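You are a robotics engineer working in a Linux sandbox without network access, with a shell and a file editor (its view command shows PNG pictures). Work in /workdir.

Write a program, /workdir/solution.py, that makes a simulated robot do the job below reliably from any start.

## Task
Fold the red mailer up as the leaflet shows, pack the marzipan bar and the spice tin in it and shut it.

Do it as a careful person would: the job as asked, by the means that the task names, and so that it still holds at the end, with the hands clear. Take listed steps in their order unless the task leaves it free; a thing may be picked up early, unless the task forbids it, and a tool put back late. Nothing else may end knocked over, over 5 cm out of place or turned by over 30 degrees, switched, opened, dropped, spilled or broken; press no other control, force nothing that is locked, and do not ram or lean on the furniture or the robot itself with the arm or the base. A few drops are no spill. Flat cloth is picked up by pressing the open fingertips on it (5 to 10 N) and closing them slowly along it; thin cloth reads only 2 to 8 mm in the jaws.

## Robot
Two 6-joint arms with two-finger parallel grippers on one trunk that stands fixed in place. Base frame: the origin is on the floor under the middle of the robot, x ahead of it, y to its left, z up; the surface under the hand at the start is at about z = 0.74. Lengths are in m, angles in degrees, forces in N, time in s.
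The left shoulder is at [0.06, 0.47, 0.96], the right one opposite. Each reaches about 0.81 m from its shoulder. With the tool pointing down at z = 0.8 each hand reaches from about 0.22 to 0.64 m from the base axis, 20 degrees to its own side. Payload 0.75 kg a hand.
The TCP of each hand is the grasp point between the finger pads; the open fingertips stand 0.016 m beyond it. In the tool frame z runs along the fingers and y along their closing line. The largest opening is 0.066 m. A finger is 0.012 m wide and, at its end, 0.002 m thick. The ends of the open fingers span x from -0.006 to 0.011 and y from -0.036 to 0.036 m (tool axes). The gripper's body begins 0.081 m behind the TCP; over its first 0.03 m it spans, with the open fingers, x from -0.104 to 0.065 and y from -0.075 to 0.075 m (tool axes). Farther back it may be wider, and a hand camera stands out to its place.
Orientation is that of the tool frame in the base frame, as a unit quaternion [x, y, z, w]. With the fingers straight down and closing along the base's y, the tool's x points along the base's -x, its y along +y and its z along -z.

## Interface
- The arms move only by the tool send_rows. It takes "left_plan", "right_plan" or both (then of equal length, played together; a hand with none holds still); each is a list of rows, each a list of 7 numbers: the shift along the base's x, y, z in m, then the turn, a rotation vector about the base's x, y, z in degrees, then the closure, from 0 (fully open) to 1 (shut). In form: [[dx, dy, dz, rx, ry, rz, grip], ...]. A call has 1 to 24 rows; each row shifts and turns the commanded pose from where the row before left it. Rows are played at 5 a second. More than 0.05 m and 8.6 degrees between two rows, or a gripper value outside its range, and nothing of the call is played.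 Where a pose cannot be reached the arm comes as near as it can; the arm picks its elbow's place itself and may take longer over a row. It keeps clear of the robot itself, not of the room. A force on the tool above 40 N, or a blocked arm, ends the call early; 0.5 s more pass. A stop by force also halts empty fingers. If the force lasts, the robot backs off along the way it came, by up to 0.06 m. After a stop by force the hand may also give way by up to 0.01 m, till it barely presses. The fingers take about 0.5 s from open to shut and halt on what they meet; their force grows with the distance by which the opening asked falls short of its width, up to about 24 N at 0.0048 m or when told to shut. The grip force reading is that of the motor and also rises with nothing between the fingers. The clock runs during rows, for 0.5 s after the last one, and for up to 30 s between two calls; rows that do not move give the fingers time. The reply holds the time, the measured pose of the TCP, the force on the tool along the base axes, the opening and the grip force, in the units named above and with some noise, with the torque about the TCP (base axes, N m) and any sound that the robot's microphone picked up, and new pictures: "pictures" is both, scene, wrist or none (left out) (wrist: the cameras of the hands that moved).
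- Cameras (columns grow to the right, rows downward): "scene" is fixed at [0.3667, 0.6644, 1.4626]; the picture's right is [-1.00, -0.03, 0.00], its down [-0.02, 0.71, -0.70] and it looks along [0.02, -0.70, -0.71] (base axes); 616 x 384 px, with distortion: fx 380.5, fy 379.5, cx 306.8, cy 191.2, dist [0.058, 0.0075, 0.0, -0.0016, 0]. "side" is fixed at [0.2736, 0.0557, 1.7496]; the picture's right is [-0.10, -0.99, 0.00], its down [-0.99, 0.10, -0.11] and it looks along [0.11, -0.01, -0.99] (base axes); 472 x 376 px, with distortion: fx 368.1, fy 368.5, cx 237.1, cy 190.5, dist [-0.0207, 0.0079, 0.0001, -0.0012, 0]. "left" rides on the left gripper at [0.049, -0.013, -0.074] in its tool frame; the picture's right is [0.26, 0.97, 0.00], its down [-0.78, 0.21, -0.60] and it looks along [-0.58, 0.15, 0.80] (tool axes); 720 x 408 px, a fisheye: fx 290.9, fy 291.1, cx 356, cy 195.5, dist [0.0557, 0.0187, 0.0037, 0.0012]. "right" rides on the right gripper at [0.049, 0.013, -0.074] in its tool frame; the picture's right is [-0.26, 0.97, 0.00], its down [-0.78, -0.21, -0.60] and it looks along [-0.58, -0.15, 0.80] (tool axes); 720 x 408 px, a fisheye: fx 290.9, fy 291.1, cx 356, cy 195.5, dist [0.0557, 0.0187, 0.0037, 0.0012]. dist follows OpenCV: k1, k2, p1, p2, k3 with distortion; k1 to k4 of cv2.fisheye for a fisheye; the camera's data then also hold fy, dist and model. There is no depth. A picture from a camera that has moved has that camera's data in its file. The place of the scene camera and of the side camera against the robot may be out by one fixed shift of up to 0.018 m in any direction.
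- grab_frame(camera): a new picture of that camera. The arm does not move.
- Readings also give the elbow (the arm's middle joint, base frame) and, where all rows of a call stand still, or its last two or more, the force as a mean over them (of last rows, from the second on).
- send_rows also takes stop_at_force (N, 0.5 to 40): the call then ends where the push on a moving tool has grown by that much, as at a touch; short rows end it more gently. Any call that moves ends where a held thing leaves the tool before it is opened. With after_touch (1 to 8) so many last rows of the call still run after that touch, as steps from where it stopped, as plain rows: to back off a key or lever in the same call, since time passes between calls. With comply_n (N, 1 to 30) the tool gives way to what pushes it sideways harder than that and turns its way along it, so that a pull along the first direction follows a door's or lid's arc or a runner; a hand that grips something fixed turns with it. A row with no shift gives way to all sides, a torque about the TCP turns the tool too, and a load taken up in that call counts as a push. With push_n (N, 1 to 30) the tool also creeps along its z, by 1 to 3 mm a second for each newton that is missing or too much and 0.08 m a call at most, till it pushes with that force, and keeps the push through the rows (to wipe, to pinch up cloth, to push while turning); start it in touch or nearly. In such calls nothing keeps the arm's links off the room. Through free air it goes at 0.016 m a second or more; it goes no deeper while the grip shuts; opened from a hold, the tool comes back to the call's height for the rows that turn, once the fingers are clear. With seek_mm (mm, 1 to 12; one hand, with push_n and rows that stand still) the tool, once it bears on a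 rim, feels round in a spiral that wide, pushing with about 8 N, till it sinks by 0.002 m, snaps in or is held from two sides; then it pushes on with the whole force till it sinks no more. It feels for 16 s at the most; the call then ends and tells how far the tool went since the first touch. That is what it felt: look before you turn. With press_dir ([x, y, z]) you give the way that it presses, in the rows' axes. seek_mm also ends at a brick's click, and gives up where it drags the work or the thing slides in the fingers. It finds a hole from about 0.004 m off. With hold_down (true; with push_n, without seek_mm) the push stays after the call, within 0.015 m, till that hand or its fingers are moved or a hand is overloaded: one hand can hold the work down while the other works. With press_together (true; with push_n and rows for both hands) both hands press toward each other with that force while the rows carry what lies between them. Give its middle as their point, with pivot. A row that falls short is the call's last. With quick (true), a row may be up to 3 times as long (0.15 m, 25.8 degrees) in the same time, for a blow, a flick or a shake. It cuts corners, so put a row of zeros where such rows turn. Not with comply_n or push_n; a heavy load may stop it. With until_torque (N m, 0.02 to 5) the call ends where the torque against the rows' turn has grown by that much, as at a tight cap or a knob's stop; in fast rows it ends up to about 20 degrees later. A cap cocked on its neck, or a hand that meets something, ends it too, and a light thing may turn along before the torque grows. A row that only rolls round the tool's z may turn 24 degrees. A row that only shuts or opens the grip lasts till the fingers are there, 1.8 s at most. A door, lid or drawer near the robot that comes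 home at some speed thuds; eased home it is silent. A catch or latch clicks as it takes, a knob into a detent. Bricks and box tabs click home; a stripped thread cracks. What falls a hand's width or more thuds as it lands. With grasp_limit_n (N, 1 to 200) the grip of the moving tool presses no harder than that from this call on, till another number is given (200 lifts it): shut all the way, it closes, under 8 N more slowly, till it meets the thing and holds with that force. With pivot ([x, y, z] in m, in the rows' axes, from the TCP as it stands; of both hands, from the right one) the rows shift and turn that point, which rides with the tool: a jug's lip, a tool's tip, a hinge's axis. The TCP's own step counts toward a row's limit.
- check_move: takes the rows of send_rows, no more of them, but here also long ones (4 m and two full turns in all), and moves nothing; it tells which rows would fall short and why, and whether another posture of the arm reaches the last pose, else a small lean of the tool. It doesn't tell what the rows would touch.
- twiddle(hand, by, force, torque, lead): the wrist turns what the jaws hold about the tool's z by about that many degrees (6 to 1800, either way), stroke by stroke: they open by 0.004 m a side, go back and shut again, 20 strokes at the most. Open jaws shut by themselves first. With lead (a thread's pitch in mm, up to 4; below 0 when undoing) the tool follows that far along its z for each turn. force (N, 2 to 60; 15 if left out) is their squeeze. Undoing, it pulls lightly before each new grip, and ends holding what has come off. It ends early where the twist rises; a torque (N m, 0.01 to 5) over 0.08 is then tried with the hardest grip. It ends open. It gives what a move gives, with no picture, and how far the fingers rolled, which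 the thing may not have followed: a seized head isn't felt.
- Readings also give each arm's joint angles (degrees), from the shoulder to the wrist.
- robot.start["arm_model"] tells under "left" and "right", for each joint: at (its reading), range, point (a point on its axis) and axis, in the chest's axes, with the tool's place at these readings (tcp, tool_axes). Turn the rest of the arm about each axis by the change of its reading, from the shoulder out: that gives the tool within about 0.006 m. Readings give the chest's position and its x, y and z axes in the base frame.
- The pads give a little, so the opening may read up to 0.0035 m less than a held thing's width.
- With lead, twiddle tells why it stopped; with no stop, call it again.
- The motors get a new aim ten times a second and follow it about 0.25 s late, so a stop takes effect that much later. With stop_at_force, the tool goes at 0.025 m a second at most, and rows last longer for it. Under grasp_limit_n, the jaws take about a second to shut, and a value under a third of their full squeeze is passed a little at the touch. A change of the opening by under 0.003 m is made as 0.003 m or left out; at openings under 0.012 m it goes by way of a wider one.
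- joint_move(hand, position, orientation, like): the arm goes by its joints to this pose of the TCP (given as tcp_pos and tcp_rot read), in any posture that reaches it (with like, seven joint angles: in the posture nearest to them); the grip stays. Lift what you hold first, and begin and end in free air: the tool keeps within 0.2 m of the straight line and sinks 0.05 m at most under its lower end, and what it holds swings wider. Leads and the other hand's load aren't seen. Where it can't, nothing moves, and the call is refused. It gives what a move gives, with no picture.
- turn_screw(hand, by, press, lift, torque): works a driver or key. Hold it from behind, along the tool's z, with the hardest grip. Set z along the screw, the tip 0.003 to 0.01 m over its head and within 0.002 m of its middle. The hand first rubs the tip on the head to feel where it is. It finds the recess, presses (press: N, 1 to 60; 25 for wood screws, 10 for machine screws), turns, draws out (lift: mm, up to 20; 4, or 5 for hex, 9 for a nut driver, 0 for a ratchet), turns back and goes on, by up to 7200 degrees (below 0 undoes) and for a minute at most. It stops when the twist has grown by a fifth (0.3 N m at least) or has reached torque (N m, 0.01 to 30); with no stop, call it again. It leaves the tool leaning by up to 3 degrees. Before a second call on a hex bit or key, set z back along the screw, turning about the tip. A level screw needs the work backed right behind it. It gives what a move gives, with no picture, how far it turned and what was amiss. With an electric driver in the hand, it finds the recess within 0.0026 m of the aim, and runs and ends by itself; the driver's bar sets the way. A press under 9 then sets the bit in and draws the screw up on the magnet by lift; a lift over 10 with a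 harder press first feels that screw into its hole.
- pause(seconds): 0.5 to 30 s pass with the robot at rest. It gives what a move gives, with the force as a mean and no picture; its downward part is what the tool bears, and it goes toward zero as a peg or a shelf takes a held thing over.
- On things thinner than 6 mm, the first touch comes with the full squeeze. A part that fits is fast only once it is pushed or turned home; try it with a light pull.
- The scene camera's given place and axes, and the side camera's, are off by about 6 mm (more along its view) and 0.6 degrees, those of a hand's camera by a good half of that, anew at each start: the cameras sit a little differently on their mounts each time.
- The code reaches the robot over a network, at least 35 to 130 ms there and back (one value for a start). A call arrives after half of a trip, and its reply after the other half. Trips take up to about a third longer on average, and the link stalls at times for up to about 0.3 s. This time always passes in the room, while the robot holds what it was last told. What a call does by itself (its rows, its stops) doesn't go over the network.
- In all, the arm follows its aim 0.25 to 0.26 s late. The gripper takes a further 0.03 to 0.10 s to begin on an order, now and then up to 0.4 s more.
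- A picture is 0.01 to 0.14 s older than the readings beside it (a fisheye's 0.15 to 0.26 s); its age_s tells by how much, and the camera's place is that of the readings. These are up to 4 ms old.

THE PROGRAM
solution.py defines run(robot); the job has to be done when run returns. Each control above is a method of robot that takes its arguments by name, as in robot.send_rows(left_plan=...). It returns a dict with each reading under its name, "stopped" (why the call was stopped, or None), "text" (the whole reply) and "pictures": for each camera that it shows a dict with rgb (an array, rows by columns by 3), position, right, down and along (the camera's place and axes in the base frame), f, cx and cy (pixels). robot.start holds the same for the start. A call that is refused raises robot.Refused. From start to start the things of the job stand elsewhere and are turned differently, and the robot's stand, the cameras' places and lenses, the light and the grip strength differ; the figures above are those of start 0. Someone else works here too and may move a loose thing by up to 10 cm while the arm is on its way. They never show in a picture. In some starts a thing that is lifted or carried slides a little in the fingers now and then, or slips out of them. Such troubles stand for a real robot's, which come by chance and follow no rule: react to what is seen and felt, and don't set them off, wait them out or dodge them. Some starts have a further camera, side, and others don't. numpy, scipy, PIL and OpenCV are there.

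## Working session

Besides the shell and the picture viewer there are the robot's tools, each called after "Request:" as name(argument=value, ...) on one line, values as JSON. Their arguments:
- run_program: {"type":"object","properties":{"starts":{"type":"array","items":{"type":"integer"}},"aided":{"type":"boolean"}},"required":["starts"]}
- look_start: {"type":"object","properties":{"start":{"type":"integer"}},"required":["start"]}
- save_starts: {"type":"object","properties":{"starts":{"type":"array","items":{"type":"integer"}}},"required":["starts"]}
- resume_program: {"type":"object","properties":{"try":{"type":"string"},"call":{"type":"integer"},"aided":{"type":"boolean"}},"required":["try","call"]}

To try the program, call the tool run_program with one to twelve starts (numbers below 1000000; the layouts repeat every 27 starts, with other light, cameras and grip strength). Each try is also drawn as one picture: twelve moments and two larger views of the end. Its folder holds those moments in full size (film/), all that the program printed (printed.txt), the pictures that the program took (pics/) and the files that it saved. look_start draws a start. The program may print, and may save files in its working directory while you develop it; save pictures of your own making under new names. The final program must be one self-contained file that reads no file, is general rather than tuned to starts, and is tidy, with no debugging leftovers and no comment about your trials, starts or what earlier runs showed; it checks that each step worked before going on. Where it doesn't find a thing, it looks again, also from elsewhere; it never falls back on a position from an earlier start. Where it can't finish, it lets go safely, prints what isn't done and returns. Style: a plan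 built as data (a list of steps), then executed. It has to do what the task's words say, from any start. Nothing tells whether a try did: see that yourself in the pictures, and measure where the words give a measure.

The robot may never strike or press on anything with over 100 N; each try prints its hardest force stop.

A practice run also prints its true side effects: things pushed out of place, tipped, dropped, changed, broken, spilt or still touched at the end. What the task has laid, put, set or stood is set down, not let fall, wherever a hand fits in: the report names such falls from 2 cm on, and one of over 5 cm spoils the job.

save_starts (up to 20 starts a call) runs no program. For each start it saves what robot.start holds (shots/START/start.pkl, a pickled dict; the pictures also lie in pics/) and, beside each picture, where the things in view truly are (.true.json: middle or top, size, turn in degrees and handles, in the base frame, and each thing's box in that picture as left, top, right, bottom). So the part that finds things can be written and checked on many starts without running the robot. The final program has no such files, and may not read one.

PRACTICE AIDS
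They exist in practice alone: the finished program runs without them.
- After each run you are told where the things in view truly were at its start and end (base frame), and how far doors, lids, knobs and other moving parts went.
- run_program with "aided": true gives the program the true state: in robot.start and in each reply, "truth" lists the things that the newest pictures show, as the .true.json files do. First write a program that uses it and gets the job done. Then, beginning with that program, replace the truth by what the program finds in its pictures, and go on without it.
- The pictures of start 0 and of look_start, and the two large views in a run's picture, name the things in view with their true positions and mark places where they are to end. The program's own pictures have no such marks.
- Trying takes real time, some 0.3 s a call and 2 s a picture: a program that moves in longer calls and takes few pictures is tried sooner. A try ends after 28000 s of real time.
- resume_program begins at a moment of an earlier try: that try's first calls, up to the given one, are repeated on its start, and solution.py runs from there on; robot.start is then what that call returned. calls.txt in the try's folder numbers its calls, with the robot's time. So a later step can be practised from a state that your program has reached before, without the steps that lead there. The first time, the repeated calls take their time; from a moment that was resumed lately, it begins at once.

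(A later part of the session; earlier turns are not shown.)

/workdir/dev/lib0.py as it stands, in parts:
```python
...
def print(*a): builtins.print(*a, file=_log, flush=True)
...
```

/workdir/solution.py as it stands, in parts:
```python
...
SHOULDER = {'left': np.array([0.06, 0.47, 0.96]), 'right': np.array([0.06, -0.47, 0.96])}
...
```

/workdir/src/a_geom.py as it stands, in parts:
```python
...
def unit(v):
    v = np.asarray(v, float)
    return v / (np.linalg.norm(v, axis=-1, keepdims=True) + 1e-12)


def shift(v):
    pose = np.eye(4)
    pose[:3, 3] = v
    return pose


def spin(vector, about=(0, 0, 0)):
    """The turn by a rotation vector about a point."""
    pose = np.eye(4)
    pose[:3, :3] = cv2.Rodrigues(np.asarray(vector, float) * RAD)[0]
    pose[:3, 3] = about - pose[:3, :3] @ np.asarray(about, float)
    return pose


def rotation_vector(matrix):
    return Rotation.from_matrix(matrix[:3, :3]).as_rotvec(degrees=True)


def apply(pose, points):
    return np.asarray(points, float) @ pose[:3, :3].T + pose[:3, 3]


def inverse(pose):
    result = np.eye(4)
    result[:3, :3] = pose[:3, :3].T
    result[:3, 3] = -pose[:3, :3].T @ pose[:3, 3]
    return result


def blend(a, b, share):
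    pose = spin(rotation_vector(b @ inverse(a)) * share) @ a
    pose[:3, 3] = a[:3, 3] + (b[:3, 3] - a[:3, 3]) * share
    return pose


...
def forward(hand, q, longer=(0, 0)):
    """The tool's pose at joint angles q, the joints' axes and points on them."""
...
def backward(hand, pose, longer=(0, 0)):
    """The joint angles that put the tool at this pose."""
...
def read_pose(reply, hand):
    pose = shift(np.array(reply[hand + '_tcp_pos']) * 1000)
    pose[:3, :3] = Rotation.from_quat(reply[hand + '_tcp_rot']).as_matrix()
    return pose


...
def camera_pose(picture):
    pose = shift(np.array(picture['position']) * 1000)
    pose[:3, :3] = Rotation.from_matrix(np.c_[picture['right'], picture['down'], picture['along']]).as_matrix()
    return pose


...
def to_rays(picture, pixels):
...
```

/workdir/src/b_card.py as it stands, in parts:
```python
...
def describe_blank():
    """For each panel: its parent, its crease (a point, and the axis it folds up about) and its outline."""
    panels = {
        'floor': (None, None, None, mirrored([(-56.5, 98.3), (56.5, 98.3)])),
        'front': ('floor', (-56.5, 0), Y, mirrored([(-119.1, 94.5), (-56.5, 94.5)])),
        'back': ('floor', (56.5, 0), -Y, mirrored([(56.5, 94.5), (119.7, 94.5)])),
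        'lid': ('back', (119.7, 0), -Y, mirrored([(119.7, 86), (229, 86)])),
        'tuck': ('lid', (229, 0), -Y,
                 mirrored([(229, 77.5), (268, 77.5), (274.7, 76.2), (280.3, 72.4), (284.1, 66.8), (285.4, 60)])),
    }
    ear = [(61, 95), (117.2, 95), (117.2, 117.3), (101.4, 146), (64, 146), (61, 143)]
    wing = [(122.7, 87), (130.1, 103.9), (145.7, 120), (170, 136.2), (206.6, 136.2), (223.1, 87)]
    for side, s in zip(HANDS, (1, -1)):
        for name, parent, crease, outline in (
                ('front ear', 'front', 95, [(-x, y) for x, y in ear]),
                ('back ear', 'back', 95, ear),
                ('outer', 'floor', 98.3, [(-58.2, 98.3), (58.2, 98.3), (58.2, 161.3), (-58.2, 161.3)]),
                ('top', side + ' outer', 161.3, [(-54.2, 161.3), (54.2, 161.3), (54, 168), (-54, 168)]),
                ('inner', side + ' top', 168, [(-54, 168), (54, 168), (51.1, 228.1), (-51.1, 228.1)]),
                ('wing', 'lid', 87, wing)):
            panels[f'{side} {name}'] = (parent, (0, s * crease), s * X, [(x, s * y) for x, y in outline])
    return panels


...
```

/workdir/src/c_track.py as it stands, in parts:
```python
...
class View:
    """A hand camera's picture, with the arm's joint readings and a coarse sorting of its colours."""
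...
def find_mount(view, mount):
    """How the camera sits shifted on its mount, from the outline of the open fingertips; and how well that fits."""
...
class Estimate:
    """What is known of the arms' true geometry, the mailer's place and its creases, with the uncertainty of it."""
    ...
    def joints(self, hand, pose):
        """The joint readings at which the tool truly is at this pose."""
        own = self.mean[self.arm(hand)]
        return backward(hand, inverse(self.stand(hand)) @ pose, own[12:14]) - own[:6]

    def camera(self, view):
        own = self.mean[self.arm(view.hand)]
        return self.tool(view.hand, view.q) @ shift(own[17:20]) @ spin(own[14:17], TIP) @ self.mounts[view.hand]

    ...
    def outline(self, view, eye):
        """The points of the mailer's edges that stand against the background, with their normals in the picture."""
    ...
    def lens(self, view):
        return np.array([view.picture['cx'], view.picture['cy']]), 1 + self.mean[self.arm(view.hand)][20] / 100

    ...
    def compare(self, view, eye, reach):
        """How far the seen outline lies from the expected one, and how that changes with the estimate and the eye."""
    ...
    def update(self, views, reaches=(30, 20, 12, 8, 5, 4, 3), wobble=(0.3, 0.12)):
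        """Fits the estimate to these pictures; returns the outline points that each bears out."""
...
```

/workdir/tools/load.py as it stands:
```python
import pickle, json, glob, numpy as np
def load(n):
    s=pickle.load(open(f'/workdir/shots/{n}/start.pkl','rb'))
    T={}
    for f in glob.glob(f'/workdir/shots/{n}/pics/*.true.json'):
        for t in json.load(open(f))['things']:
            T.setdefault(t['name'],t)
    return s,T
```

View /workdir/out/a.png

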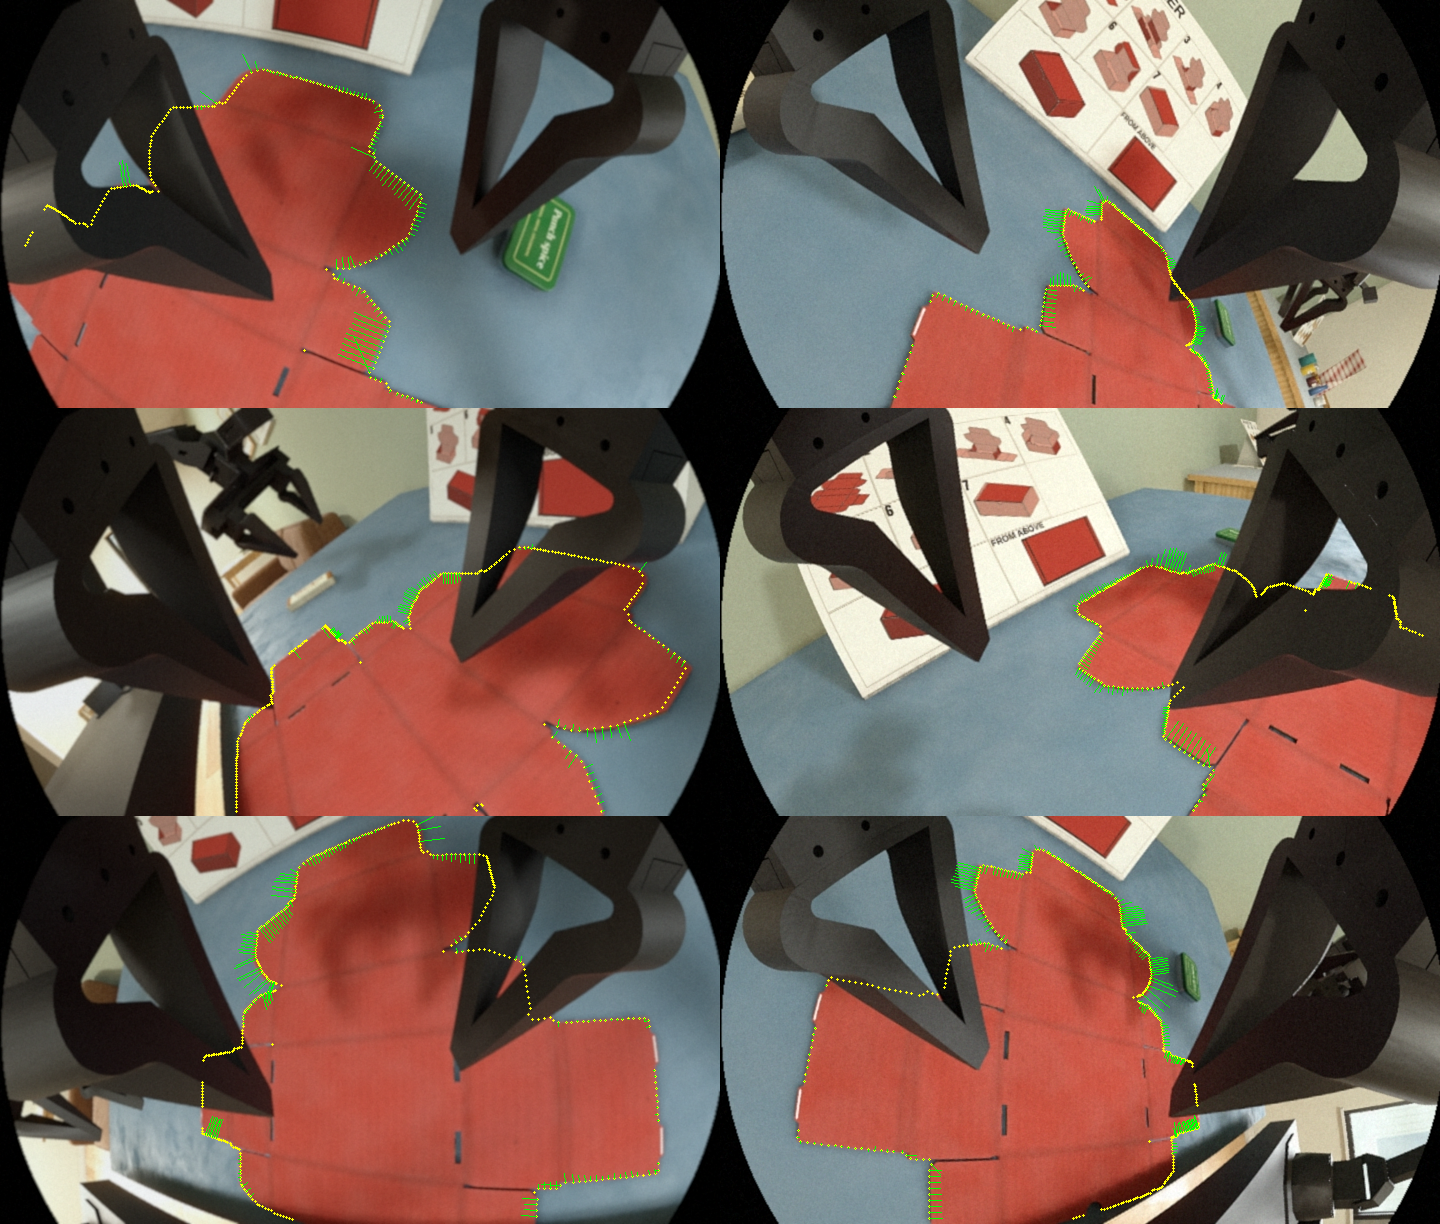

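```bash
cd /workdir && cat > /tmp/b2.py <<'P'
exec(open('/workdir/tools/env.py').read())
pts=[]
for n in (5,6,20):
    s,T=load(n); m=T['red mailer']
    H=pickle.load(open(f'runs/008_start{n}/hist.pkl','rb')); V=[]; mounts={}
    for c,r in H:
        for h,pic in (r.get('pictures') or {}).items():
            P=read_pose(r,h); V.append(View(h,pic,backward(h,P),r[h+'_gripper_width']*1000)); mounts.setdefault(h,inverse(P)@camera_pose(pic))
    for h in HANDS: mounts[h]=shift(find_mount([v for v in V if v.hand==h][1],mounts[h])[0])@mounts[h]
    E=Estimate(mounts); E.mean[E.BOX:E.BOX+2]=np.array(m['centre'][:2])*1000; E.mean[E.BOX+5]=m['yaw']+90
    res=E.update(V,reaches=(40,30,20,12,8,5,4,3,3))
    print(E.mean[E.arm('left')][20:],E.mean[E.arm('right')][20:],np.mean([np.median(abs(r[2])) for r in res]),E.wobbles.std(0))
    for v,w in zip(V,E.wobbles):
        eye=shift(w[:3])@spin(w[3:],E.camera(v)[:3,3])@E.camera(v)
        gap,rates,wob,pix,nor,own=E.compare(v,eye,7); P,U,_,_,_=E.outline(v,eye)
        idx=[np.abs(U-p).sum(1).argmin() for p in pix]; z=P[idx,2]
        c,sc=E.lens(v); d=to_rays(v.picture,(pix+nor*gap[:,None]-c)/sc+c)@eye[:3,:3].T
        Q=eye[:3,3]+d*((z-eye[2,3])/d[:,2])[:,None]; res_=np.linalg.norm(wob[:,:2],axis=1)
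        pts+=np.c_[apply(inverse(E.box),Q)[:,:2],res_][res_>1.0].tolist()
pts=np.array(pts); pts[:,1]=abs(pts[:,1]); pickle.dump(pts,open('out/pts.pkl','wb'))
im=np.full((800,1640,3),255,np.uint8); f=lambda p:(int((p[0]+130)*3.9),int(790-(p[1]-40)*3.9))
for p in PANELS.values(): cv2.polylines(im,[np.array([f(c) for c in p.corners])],True,(0,0,255),1)
for p in pts: cv2.circle(im,f(p),0,(0,0,0),-1)
cv2.imwrite('out/a.png',im)
for name,p in PANELS.items():
    if name.startswith('right'): continue
    for a,b,nn in zip(p.corners,np.roll(p.corners,-1,0),p.normals):
        L=np.linalg.norm(b-a); t=(pts[:,:2]-a)@(b-a)/L**2; d=(pts[:,:2]-a)@nn[:2]; k=(t>0.05)&(t<0.95)&(abs(d)<3.5)
        if k.sum()>15: print(name,a,b,k.sum(),[round(float(np.median(d[k&(t>u)&(t<u+.25)])),1) if (k&(t>u)&(t<u+.25)).sum()>3 else None for u in (0,.25,.5,.75)])
P
python3 /tmp/b2.py
```

```text
[0.66 0.26] [-0.02  0.73] 0.4738435070603647 [0.07 0.04 0.04 0.03 0.05 0.04]
[-0.32  0.67] [-0.48  0.71] 0.46400404194595574 [0.08 0.06 0.04 0.05 0.06 0.04]
[0.15 0.04] [-0.29  0.67] 0.46585792387832026 [0.06 0.06 0.04 0.07 0.05 0.04]
front [-119.1  -94.5] [-119.1   94.5] 139 [None, None, 0.3, 0.3]
tuck [229.   77.5] [268.   77.5] 31 [None, 0.2, 0.1, 0.1]
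left front ear [-117.2   95. ] [-117.2  117.3] 28 [0.1, -0.2, -0.8, -1.1]
left front ear [-117.2  117.3] [-101.4  146. ] 23 [0.4, 0.5, 0.5, 0.4]
left front ear [-101.4  146. ] [-64. 146.] 67 [-0.1, -0.1, -0.3, -0.4]
left back ear [117.2  95. ] [117.2 117.3] 159 [0.5, 0.1, -0.4, -0.7]
left back ear [117.2 117.3] [101.4 146. ] 352 [0.3, 0.7, 0.6, 0.6]
left back ear [101.4 146. ] [ 64. 146.] 404 [-0.3, -0.5, -0.3, -0.5]
left back ear [ 64. 146.] [ 61. 143.] 19 [None, -0.8, -1.2, None]
left outer [58.2 98.3] [ 58.2 161.3] 113 [None, None, None, 0.1]
left outer [-58.2 161.3] [-58.2  98.3] 31 [-0.1, None, None, None]
left top [ 54.2 161.3] [ 54. 168.] 42 [None, -0.0, -0.2, None]
left inner [ 54. 168.] [ 51.1 228.1] 495 [-0.0, 0.0, 0.1, 0.1]
left inner [ 51.1 228.1] [-51.1 228.1] 276 [0.1, 0.0, 0.1, -0.0]
left inner [-51.1 228.1] [-54. 168.] 140 [-0.2, -0.2, -0.2, -0.2]
left wing [122.7  87. ] [130.1 103.9] 71 [None, -0.2, 0.0, -0.1]
left wing [130.1 103.9] [145.7 120. ] 109 [-0.0, 0.8, 0.7, 0.7]
left wing [145.7 120. ] [170.  136.2] 165 [1.0, 1.6, 1.6, 1.5]
left wing [170.  136.2] [206.6 136.2] 242 [2.7, 2.8, 2.8, 2.6]
left wing [206.6 136.2] [223.1  87. ] 67 [-0.9, -0.7, -0.6, -0.6]
```

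View /workdir/out/a.png

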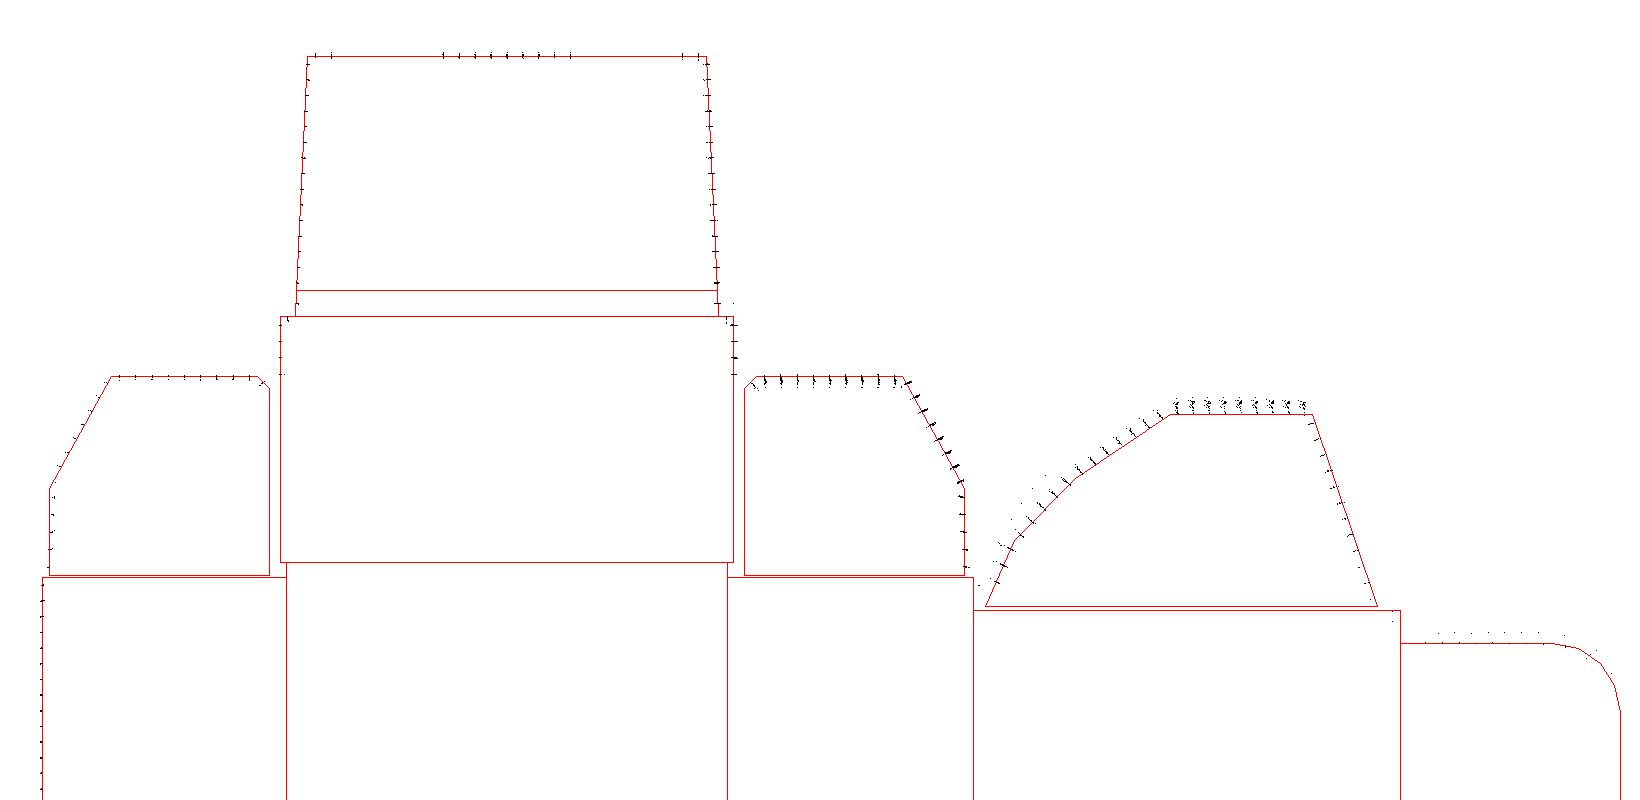

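```bash
cd /workdir && python3 - <<'P'
import re
s=open('src/b_card.py').read()
s=re.sub(r"    ear = .*", "    ear = [(61, 95), (117.7, 95), (115.8, 121.2), (102.4, 145.6), (64.5, 145.6), (61, 142)]", s)
s=re.sub(r"    wing = .*", "    wing = [(122.7, 87), (129.8, 103.9), (145.3, 121), (171, 139.1), (205, 139.1), (222.5, 87)]", s)
open('src/b_card.py','w').write(s)
P
sed -i 's/res_>1.0/res_>0.6/' /tmp/b2.py; python3 /tmp/b2.py
```

```text
[0.23 0.17] [0.18 0.88] 0.28687370148548297 [0.07 0.06 0.04 0.05 0.06 0.04]
[-0.43  0.61] [-0.52  0.59] 0.31142178204562776 [0.1  0.08 0.04 0.05 0.07 0.05]
[-0.    0.07] [-0.29  0.54] 0.3581583762293921 [0.07 0.09 0.04 0.08 0.05 0.04]
front [-119.1  -94.5] [-119.1   94.5] 385 [None, None, 0.1, 0.0]
lid [119.7  86. ] [229.  86.] 16 [None, None, None, 3.0]
tuck [229.   77.5] [268.   77.5] 226 [2.7, 2.4, 2.5, 2.3]
tuck [268.   77.5] [274.7  76.2] 45 [2.8, 2.1, 2.5, None]
tuck [274.7  76.2] [280.3  72.4] 45 [None, 1.2, 1.5, None]
tuck [280.3  72.4] [284.1  66.8] 25 [None, None, 0.8, None]
tuck [285.4  60. ] [285.4 -60. ] 175 [0.3, 0.1, None, None]
left front ear [-117.7   95. ] [-115.8  121.2] 90 [-0.4, -0.4, -0.4, -0.2]
left front ear [-115.8  121.2] [-102.4  145.6] 41 [-0.1, -0.2, -0.2, -0.3]
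left front ear [-102.4  145.6] [-64.5 145.6] 66 [0.2, 0.2, 0.1, -0.0]
left back ear [117.7  95. ] [115.8 121.2] 395 [0.1, -0.0, 0.0, -0.0]
left back ear [115.8 121.2] [102.4 145.6] 366 [0.1, 0.0, 0.0, -0.1]
left back ear [102.4 145.6] [ 64.5 145.6] 439 [-0.0, -0.0, 0.0, -0.0]
left outer [58.2 98.3] [ 58.2 161.3] 161 [None, None, None, 0.1]
left outer [-58.2 161.3] [-58.2  98.3] 59 [-0.3, None, None, None]
left top [ 54.2 161.3] [ 54. 168.] 58 [None, -0.1, -0.1, None]
left top [-54. 168.] [-54.2 161.3] 23 [None, -0.1, -0.6, None]
left inner [ 54. 168.] [ 51.1 228.1] 702 [-0.0, 0.0, 0.0, -0.0]
left inner [ 51.1 228.1] [-51.1 228.1] 276 [0.1, -0.0, 0.1, 0.1]
left inner [-51.1 228.1] [-54. 168.] 424 [-0.7, -0.7, -0.5, -0.4]
left wing [122.7  87. ] [129.8 103.9] 162 [None, -0.0, 0.3, 0.2]
left wing [129.8 103.9] [145.3 121. ] 355 [0.3, 0.7, 0.7, 0.5]
left wing [145.3 121. ] [171.  139.1] 375 [0.4, 0.8, 0.6, 0.3]
left wing [171.  139.1] [205.  139.1] 404 [0.1, 0.2, 0.2, 0.1]
left wing [205.  139.1] [222.5  87. ] 374 [-0.4, -0.3, 0.0, 0.0]
```

```bash
cd /workdir && python3 - <<'P'
import re
s=open('src/b_card.py').read()
s=s.replace("(145.3, 121), (171, 139.1)","(144.8, 121.5), (171, 139.2)").replace("(205, 139.1)","(204.7, 139.2)")
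s=s.replace("[(229, 77.5), (268, 77.5), (274.7, 76.2), (280.3, 72.4), (284.1, 66.8), (285.4, 60)]","[(229, 80), (268, 80), (275.3, 78.3), (281.2, 73.5), (284.6, 67), (285.6, 60)]")
s=s.replace("[(119.7, 86), (229, 86)]","[(119.7, 87.5), (229, 87.5)]")
open('src/b_card.py','w').write(s)
P
python3 /tmp/b2.py | head -3
cat > src/d_rig.py <<'P'


# ---------------------------------------------------------------- moving

FULL_OPENING = 66.0
STIFFNESS = np.array([1.15, 2.5, 2.5, 1.0, 0.8, 0.15])  # N m a degree
SLACK = np.array([0.12, 0.68, 0.37, 0.16, 0.2, 0.09])  # degrees by which friction lets a joint trail
MIRROR = np.diag([1.0, -1, 1, 1])


class Trouble(Exception):
    """A step cannot go on as planned."""


class Aim:
    """A true pose of the tool, with the opening of its fingers and the force that it is to put on what it touches."""

    def __init__(self, pose, opening, force=(0, 0, 0)):
        self.pose, self.opening, self.force = pose, opening, np.array(force, float)


def heading(azimuth, dip):
    return np.array([cos(dip) * cos(azimuth), cos(dip) * sin(azimuth), -sin(dip)])


def tool_at(point, along, camera_side=-X, part=TIP):
    """The tool's pose with this part of it at a point, its fingers along one direction and its camera toward another."""
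    along = unit(along)
    across = unit(np.cross(along, camera_side))
    pose = np.eye(4)
    pose[:3, :3] = np.c_[np.cross(across, along), across, along]
    pose[:3, 3] = point - pose[:3, :3] @ part
    return pose


class Rig:
    """Moves the arms along true poses, making up for the joints' friction and give."""

    def __init__(self, robot):
        self.robot, self.estimate = robot, None
        self.slack = {hand: np.array([-SLACK, SLACK]) for hand in HANDS}
        self.take(robot.start)
        self.opening = dict(self.width)
        self.start_anew()

    def take(self, reply):
        self.reply = reply
        self.q = {hand: backward(hand, read_pose(reply, hand)) for hand in HANDS}
        self.width = {hand: reply[hand + '_gripper_width'] * 1000 for hand in HANDS}

    def start_anew(self):
        """Takes the arms' present place as the commanded one."""
        self.sent = {hand: read_pose(self.reply, hand) for hand in HANDS}
        self.trend = {hand: np.zeros(6) for hand in HANDS}
        self.goal = dict(self.q)
        self.force = {hand: np.zeros(3) for hand in HANDS}

    def tool(self, hand):
        return self.estimate.tool(hand, self.q[hand])

    def aimed(self, hand):
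        return Aim(self.estimate.tool(hand, self.goal[hand]), self.opening[hand], self.force[hand])

    def lead(self, hand):
        return np.choose((self.trend[hand] > 0) * 1, self.slack[hand]) * abs(self.trend[hand])

    def rows(self, hand, stations):
        """Rows that lead the joints through these stations, each with readings, opening and force."""
        rows, place = [], self.q[hand].copy()
        for q, opening, force in stations:
            moving = abs(q - place) > 0.03
            self.trend[hand][moving] = np.sign(q - place)[moving]
            place[moving] = q[moving]
            pose, axes, points = forward(hand, q)
            torque = np.cross(axes, apply(pose, TIP) - points) @ force / 1000
            pose = forward(hand, q + self.lead(hand) + torque / STIFFNESS)[0]
            rows.append([*(pose[:3, 3] - self.sent[hand][:3, 3]) / 1000,
                         *rotation_vector(pose @ inverse(self.sent[hand])), 1 - opening / FULL_OPENING])
            self.sent[hand], self.goal[hand], self.opening[hand], self.force[hand] = pose, q, opening, force
        return np.array(rows)

    def send(self, stations, **options):
        count = max(map(len, stations.values()))
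        rows = {hand: self.rows(hand, own + own[-1:] * (count - len(own))) for hand, own in stations.items()}
        parts = np.ceil(np.max([np.linalg.norm(own[:, span], axis=1) / most + 1e-9 for own in rows.values()
                                for span, most in ((slice(3), 0.048), (slice(3, 6), 8.3))], 0)).astype(int)
        for own in rows.values():
            own[:, :6] /= parts[:, None]
            own[:, 6] = np.clip(own[:, 6], 0, 1)
        rows = {hand: np.repeat(own, parts, 0).tolist() for hand, own in rows.items()}
        for first in range(0, parts.sum(), 24):
            plans = {hand + '_plan': own[first:first + 24] for hand, own in rows.items()}
            self.take(self.robot.send_rows(**plans, **options))
            if self.reply['stopped']:
                self.start_anew()
                raise Trouble(f"a move was stopped ({self.reply['stopped']})")

    def follow(self, paths, pace=6.0, **options):
        """Leads each hand's fingertips straight from aim to aim, by so many mm a row."""
        count = max(map(len, paths.values()))
        paths = {hand: [self.aimed(hand), *own, *own[-1:] * (count - len(own))] for hand, own in paths.items()}
        stations = {hand: [] for hand in paths}
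        for leg in range(count):
            ends = {hand: [aim.pose @ shift(TIP) for aim in own[leg:leg + 2]] for hand, own in paths.items()}
            steps = max(max(np.linalg.norm((b - a)[:3, 3]) / pace, np.linalg.norm(rotation_vector(b @ inverse(a)))
                            / min(pace, 6)) for a, b in ends.values())
            for share in np.linspace(0, 1, int(steps) + 2)[1:]:
                for hand, own in paths.items():
                    a, b = own[leg:leg + 2]
                    stations[hand].append((self.estimate.joints(hand, blend(*ends[hand], share) @ shift(-TIP)),
                                           a.opening + (b.opening - a.opening) * share,
                                           a.force + (b.force - a.force) * share))
        self.send(stations, **options)

    def swing(self, aims):
        """Takes each hand to its aim by its joints, through free air."""
        goals = {hand: self.estimate.joints(hand, aim.pose) for hand, aim in aims.items()}
        steps = max((abs(goals[hand] - self.q[hand]) / [3.5, 3.5, 4.5, 9, 7, 10]).max() for hand in aims)
        shares = np.linspace(0, 1, int(steps) + 3)[1:]
        shares = (shares + (1 - cos(shares * 180)) / 2) / 2
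        self.send({hand: [(self.q[hand] + (goals[hand] - self.q[hand]) * share, aim.opening, np.zeros(3))
                          for share in shares] for hand, aim in aims.items()})
        self.learn_slack(aims)

    def learn_slack(self, hands):
        for hand in hands:
            trail = backward(hand, self.sent[hand]) - self.q[hand]
            for joint in np.flatnonzero(self.trend[hand]):
                way = int(self.trend[hand][joint] > 0)
                change = np.clip(trail[joint] - self.slack[hand][way, joint], -0.4, 0.4)
                self.slack[hand][way, joint] += 0.5 * change

    def settle(self, hands, within=0.7):
        """Corrects free hands till their fingertips are where they were aimed."""
        for _ in range(3):
            off = [hand for hand in hands if np.linalg.norm(self.miss(hand)) > within]
            if not off:
                return
            self.send({hand: [(self.goal[hand], self.opening[hand], np.zeros(3))] * 2 for hand in off})
            self.learn_slack(off)

    def miss(self, hand):
        """How far the fingertips are from their aim."""
        return apply(self.tool(hand), TIP) - apply(self.aimed(hand).pose, TIP)

    def look(self, hand):
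        picture = self.robot.grab_frame(camera=hand)['pictures'][hand]
        return View(hand, picture, self.q[hand], self.width[hand])
P
cat > dev/dbg.py <<'P'

# ======================= development only
import pickle, builtins, base64, zlib, time
np.set_printoptions(precision=1, suppress=True, linewidth=200)
_log = open('log.txt','w')
def log(*a): builtins.print(*a, file=_log, flush=True)
SHORT = {'front wall':'F','back wall':'B','lid':'lid','tuck flap':'tuck'}
for _a in ('left','right'):
    for _b,_c in (('front ear','fe'),('back ear','be'),('outer wall','o'),('wall top','t'),('inner wall','i'),('lid wing','w')): SHORT[_a+' '+_b]=_a[0].upper()+_c
def things(r):
    T = r.get('truth') or []
    return T['things'] if isinstance(T, dict) else T
def ang(r): return {SHORT[t['name'][11:]]:t['now'] for t in things(r) if 'now' in t}
def tr(r, keys=None):
    m = [t for t in things(r) if t['name']=='red mailer']; a = ang(r)
    m = '(%.0f,%.0f,%.0f y%.0f t%s)' % (*np.array(m[0]['centre'])*1000, m[0]['yaw']+90, m[0]['tilt']) if m else ''
    return m+' '+' '.join('%s=%.1f' % (k, a[k]) for k in (keys or sorted(a)) if k in a and (keys or abs(a[k])>0.5))
class Spy:
    def __init__(s, robot): s.r = robot; s.start = robot.start; s.Refused = robot.Refused; s.n = 0
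    def __getattr__(s, k):
        def f(**a):
            s.n += 1; r = getattr(s.r, k)(**a)
            for l in r.get('text','').split('\n'):
                if not l.startswith(('left_','right_','time_s','chest','left joints','right joints')) and k != 'grab_frame' and l: log('   TEXT', l[:200])
            return r
        return f
def keep(rig, name):
    d = {k: v for k, v in vars(rig).items() if k not in ('robot','reply','estimate')}
    pickle.dump((d, vars(rig.estimate), rig.robot.n), open('state_%s.pkl' % name,'wb')); log('KEPT', name, 'call', rig.robot.n, 't', rig.reply['time_s'])
def restore(rig, blob):
    d, e, n = pickle.loads(zlib.decompress(base64.b64decode(blob)))
    vars(rig).update(d); rig.estimate = Estimate(e['mounts']); vars(rig.estimate).update(e); rig.robot.n = n
def save_view(rig, v, tag):
    pickle.dump((v.hand, v.picture, v.q, v.opening, vars(rig.estimate), rig.reply.get('truth'), dict(rig.q), dict(rig.width)), open('view_%03d_%s.pkl' % (rig.robot.n, tag),'wb'))
def rep(rig, h, tag='', keys=None, part=TIP):
    B = inverse(rig.estimate.box)
    log(tag, h[0], 'tip', apply(B@rig.tool(h), part), 'miss', B[:3,:3]@rig.miss(h), 'F', np.round(rig.reply[h+'_ft_force']).astype(int), tr(rig.reply, keys))
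def sided(h, pose): return pose if h == 'left' else MIRROR@pose@MIRROR
def calibrate(rig):
    s = rig.robot.start
    mounts = {h: inverse(read_pose(s,h))@camera_pose(s['pictures'][h]) for h in HANDS}
    E = rig.estimate = Estimate(mounts); V = []
    m = [t for t in things(s) if t['name']=='red mailer'][0]
    E.mean[E.BOX:E.BOX+2] = np.array(m['centre'][:2])*1000; E.mean[E.BOX+5] = m['yaw']+90
    for p, d, c in (((270,130,900),(-60,80),(-1,0,0)), ((300,170,830),(-90,35),(-1,0,0)), ((350,150,830),(-150,70),(-0.3,1,0)), ((330,130,820),(-40,60),(-1,0.2,0))):
        rig.swing({h: Aim(sided(h, tool_at(p, heading(*d), c)), 66) for h in HANDS})
        log('miss', *[rig.miss(h) for h in HANDS])
        V += [rig.look(h) for h in HANDS]
    for h in HANDS:
        f = [find_mount(v, mounts[h]) for v in V if v.hand == h]; mounts[h] = shift(np.median([x[0] for x in f], 0))@mounts[h]
    res = E.update(V, reaches=(40,30,20,12,8,5,4,3,3))
    log([len(r[2]) for r in res], [round(float(np.median(abs(r[2]))),2) for r in res], E.mean[E.BOX:E.FOLD], tr(s))
    for v in V: save_view(rig, v, 'cal%d' % V.index(v))
    keep(rig, 'cal')
P
cat > tools/mk.sh <<'P'
cd /workdir; cat src/[a-y]_*.py dev/dbg.py "$@" > solution.py; python3 -m py_compile solution.py
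P
cat > dev/x1.py <<'P'
def run(robot):
    rig = Rig(Spy(robot)); calibrate(rig); E = rig.estimate; B = E.box
    m = [t for t in things(robot.start) if t['name']=='red mailer'][0]
    x0, hy, r0, key, dip, push = {318:(83,95,50.6,'Lbe',35,8), 353:(83,95,50.6,'Lbe',50,8), 335:(188,87,52.2,'Lw',35,6)}[round(m['centre'][0]*1000)]
    keys = [key,'B','lid']; low = np.array([4,33,16.]); W = lambda f: B[:3,:3]@np.array(f,float)
    hold = lambda z, f=0: Aim(B@tool_at([30,-10,z], heading(90,70)), 0, (0,0,-f))
    lift = lambda y, z, f=(0,0,0), d=dip: Aim(B@tool_at([x0,y,z], heading(-90,d), part=low), 66, W(f))
    rig.swing({'right': hold(50), 'left': lift(hy+r0+8, 50)})
    rig.follow({'right': [hold(8)], 'left': [lift(hy+r0+3, 7)]}, pace=10); rep(rig,'left','near',keys,low); rep(rig,'right','near',keys)
    rig.settle(HANDS); rep(rig,'left','settled',keys,low); rep(rig,'right','settled',keys)
    save_view(rig, rig.look('left'), 'near')
    rig.follow({'right': [hold(2.8), hold(2.8,15)], 'left': [lift(hy+r0+2, 1.5), lift(hy+r0+2, 1.5,(0,0,-3))]}, pace=3); rep(rig,'left','down',keys,low); rep(rig,'right','down',keys)
    z0 = apply(inverse(B)@rig.tool('left'), low)[2]
    rig.follow({'left': [lift(hy+r0, z0,(0,-push,-1))]*2}, pace=1); rep(rig,'left','push',keys,low)
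    def arc(a, r, f, d=dip): return lift(hy+r*cos(a), z0+r*sin(a), (0,-f*cos(a),-f*sin(a)), d)
    r = apply(inverse(B)@rig.tool('left'), low)[1]-hy
    for a in (5,10,20,30,40):
        rig.follow({'left': [arc(a-5,r,push), arc(a,r,push)]}, pace=3); rep(rig,'left','arc%d'%a,keys,low)
    save_view(rig, rig.look('left'), 'up')
    for a in (35,30,25,20): 
        rig.follow({'left': [arc(a,r,3)]}, pace=3); rep(rig,'left','back%d'%a,keys,low)
    rig.follow({'left': [arc(20,r+12,0)]}, pace=3); rep(rig,'left','off',keys,low)
    rig.follow({'left': [lift(hy+r0+10, z0+8), lift(hy+r0+6, z0+1.0)]}, pace=4); rig.settle(['left']); rep(rig,'left','low',keys,low)
    save_view(rig, rig.look('left'), 'low'); keep(rig,'low')
    rig.follow({'left': [lift(hy+r0-15, z0+1.0)]}, pace=3); rep(rig,'left','under',keys,low)
    rr = 38; pt = lambda a, f=0: lift(hy+rr*cos(a)+1.4*sin(a), 1.4+rr*sin(a)-1.4*cos(a), d=min(dip+max(a-60,0)*0.4,70))
    last = 10
    for a in (50,70,90,110,130,150,170):
        rig.follow({'left': [pt(b) for b in np.arange(last, a+1, 10)]}, pace=6); rep(rig,'left','fold%d'%a,keys,low)
        last = max(a-60,10); rig.follow({'left': [pt(b) for b in np.arange(a, last-1, -10)]}, pace=6); rep(rig,'left','   rest',keys,low)
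    keep(rig,'end')
P
sh tools/mk.sh dev/x1.py; python3 - <<'P'
exec(open('/workdir/tools/env.py').read())
for p, d, c in (((270,130,900),(-60,80),(-1,0,0)), ((300,170,830),(-90,35),(-1,0,0)), ((350,150,830),(-150,70),(-0.3,1,0)), ((330,130,820),(-40,60),(-1,0.2,0)),((500,150,742),(-90,35),(-1,0,0)),((500,60,742),(-90,70),(-1,0,0)),((375,10,742),(-90,70),(-1,0,0))):
    P=tool_at(p, heading(*d), c); print(backward('left',P), np.linalg.norm(P[:3,3]-WRIST*P[:3,2]-SHOULDER['left']))
P
```

```text
[0.1  0.07] [0.04 0.88] 0.23726192837047538 [0.07 0.07 0.04 0.05 0.06 0.04]
[-0.52  0.5 ] [-0.5   0.47] 0.27356471613386396 [0.11 0.08 0.04 0.05 0.08 0.05]
[-0.02  0.03] [-0.26  0.44] 0.3091480198081648 [0.08 0.09 0.04 0.08 0.05 0.04]
[-57.59  18.58  98.63  -0.53  52.8  -57.68] 395.00013727166265
[-26.81  29.24 126.35 -97.75  47.55  60.01] 273.4602690057927
[-38.93  41.12  80.53 -20.27  67.14  42.98] 462.34418253797554
[-54.82  26.08 112.87  32.06  13.94 -76.49] 335.0077383190062
[-17.89  63.64  76.45 -77.35  53.03  40.16] 475.9853757397791
[-37.14  68.67  46.28 -19.62  54.29 -27.11] 557.1520786186923
[-50.45  57.93  68.39 -19.92  39.73 -36.61] 501.1647076736391
```

```bash
cd /workdir && sed -i 's/((330,130,820),(-40,60),(-1,0.2,0))/((350,130,830),(-10,70),(-1,-0.5,0))/' dev/dbg.py && sh tools/mk.sh dev/x1.py && python3 - <<'P'
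exec(open('/workdir/tools/env.py').read())
P=tool_at((350,130,830), heading(-10,70), (-1,-0.5,0)); print(backward('left',P))
P
```

```text
[ -55.84   31.31   97.4    22.78   39.33 -100.34]
```

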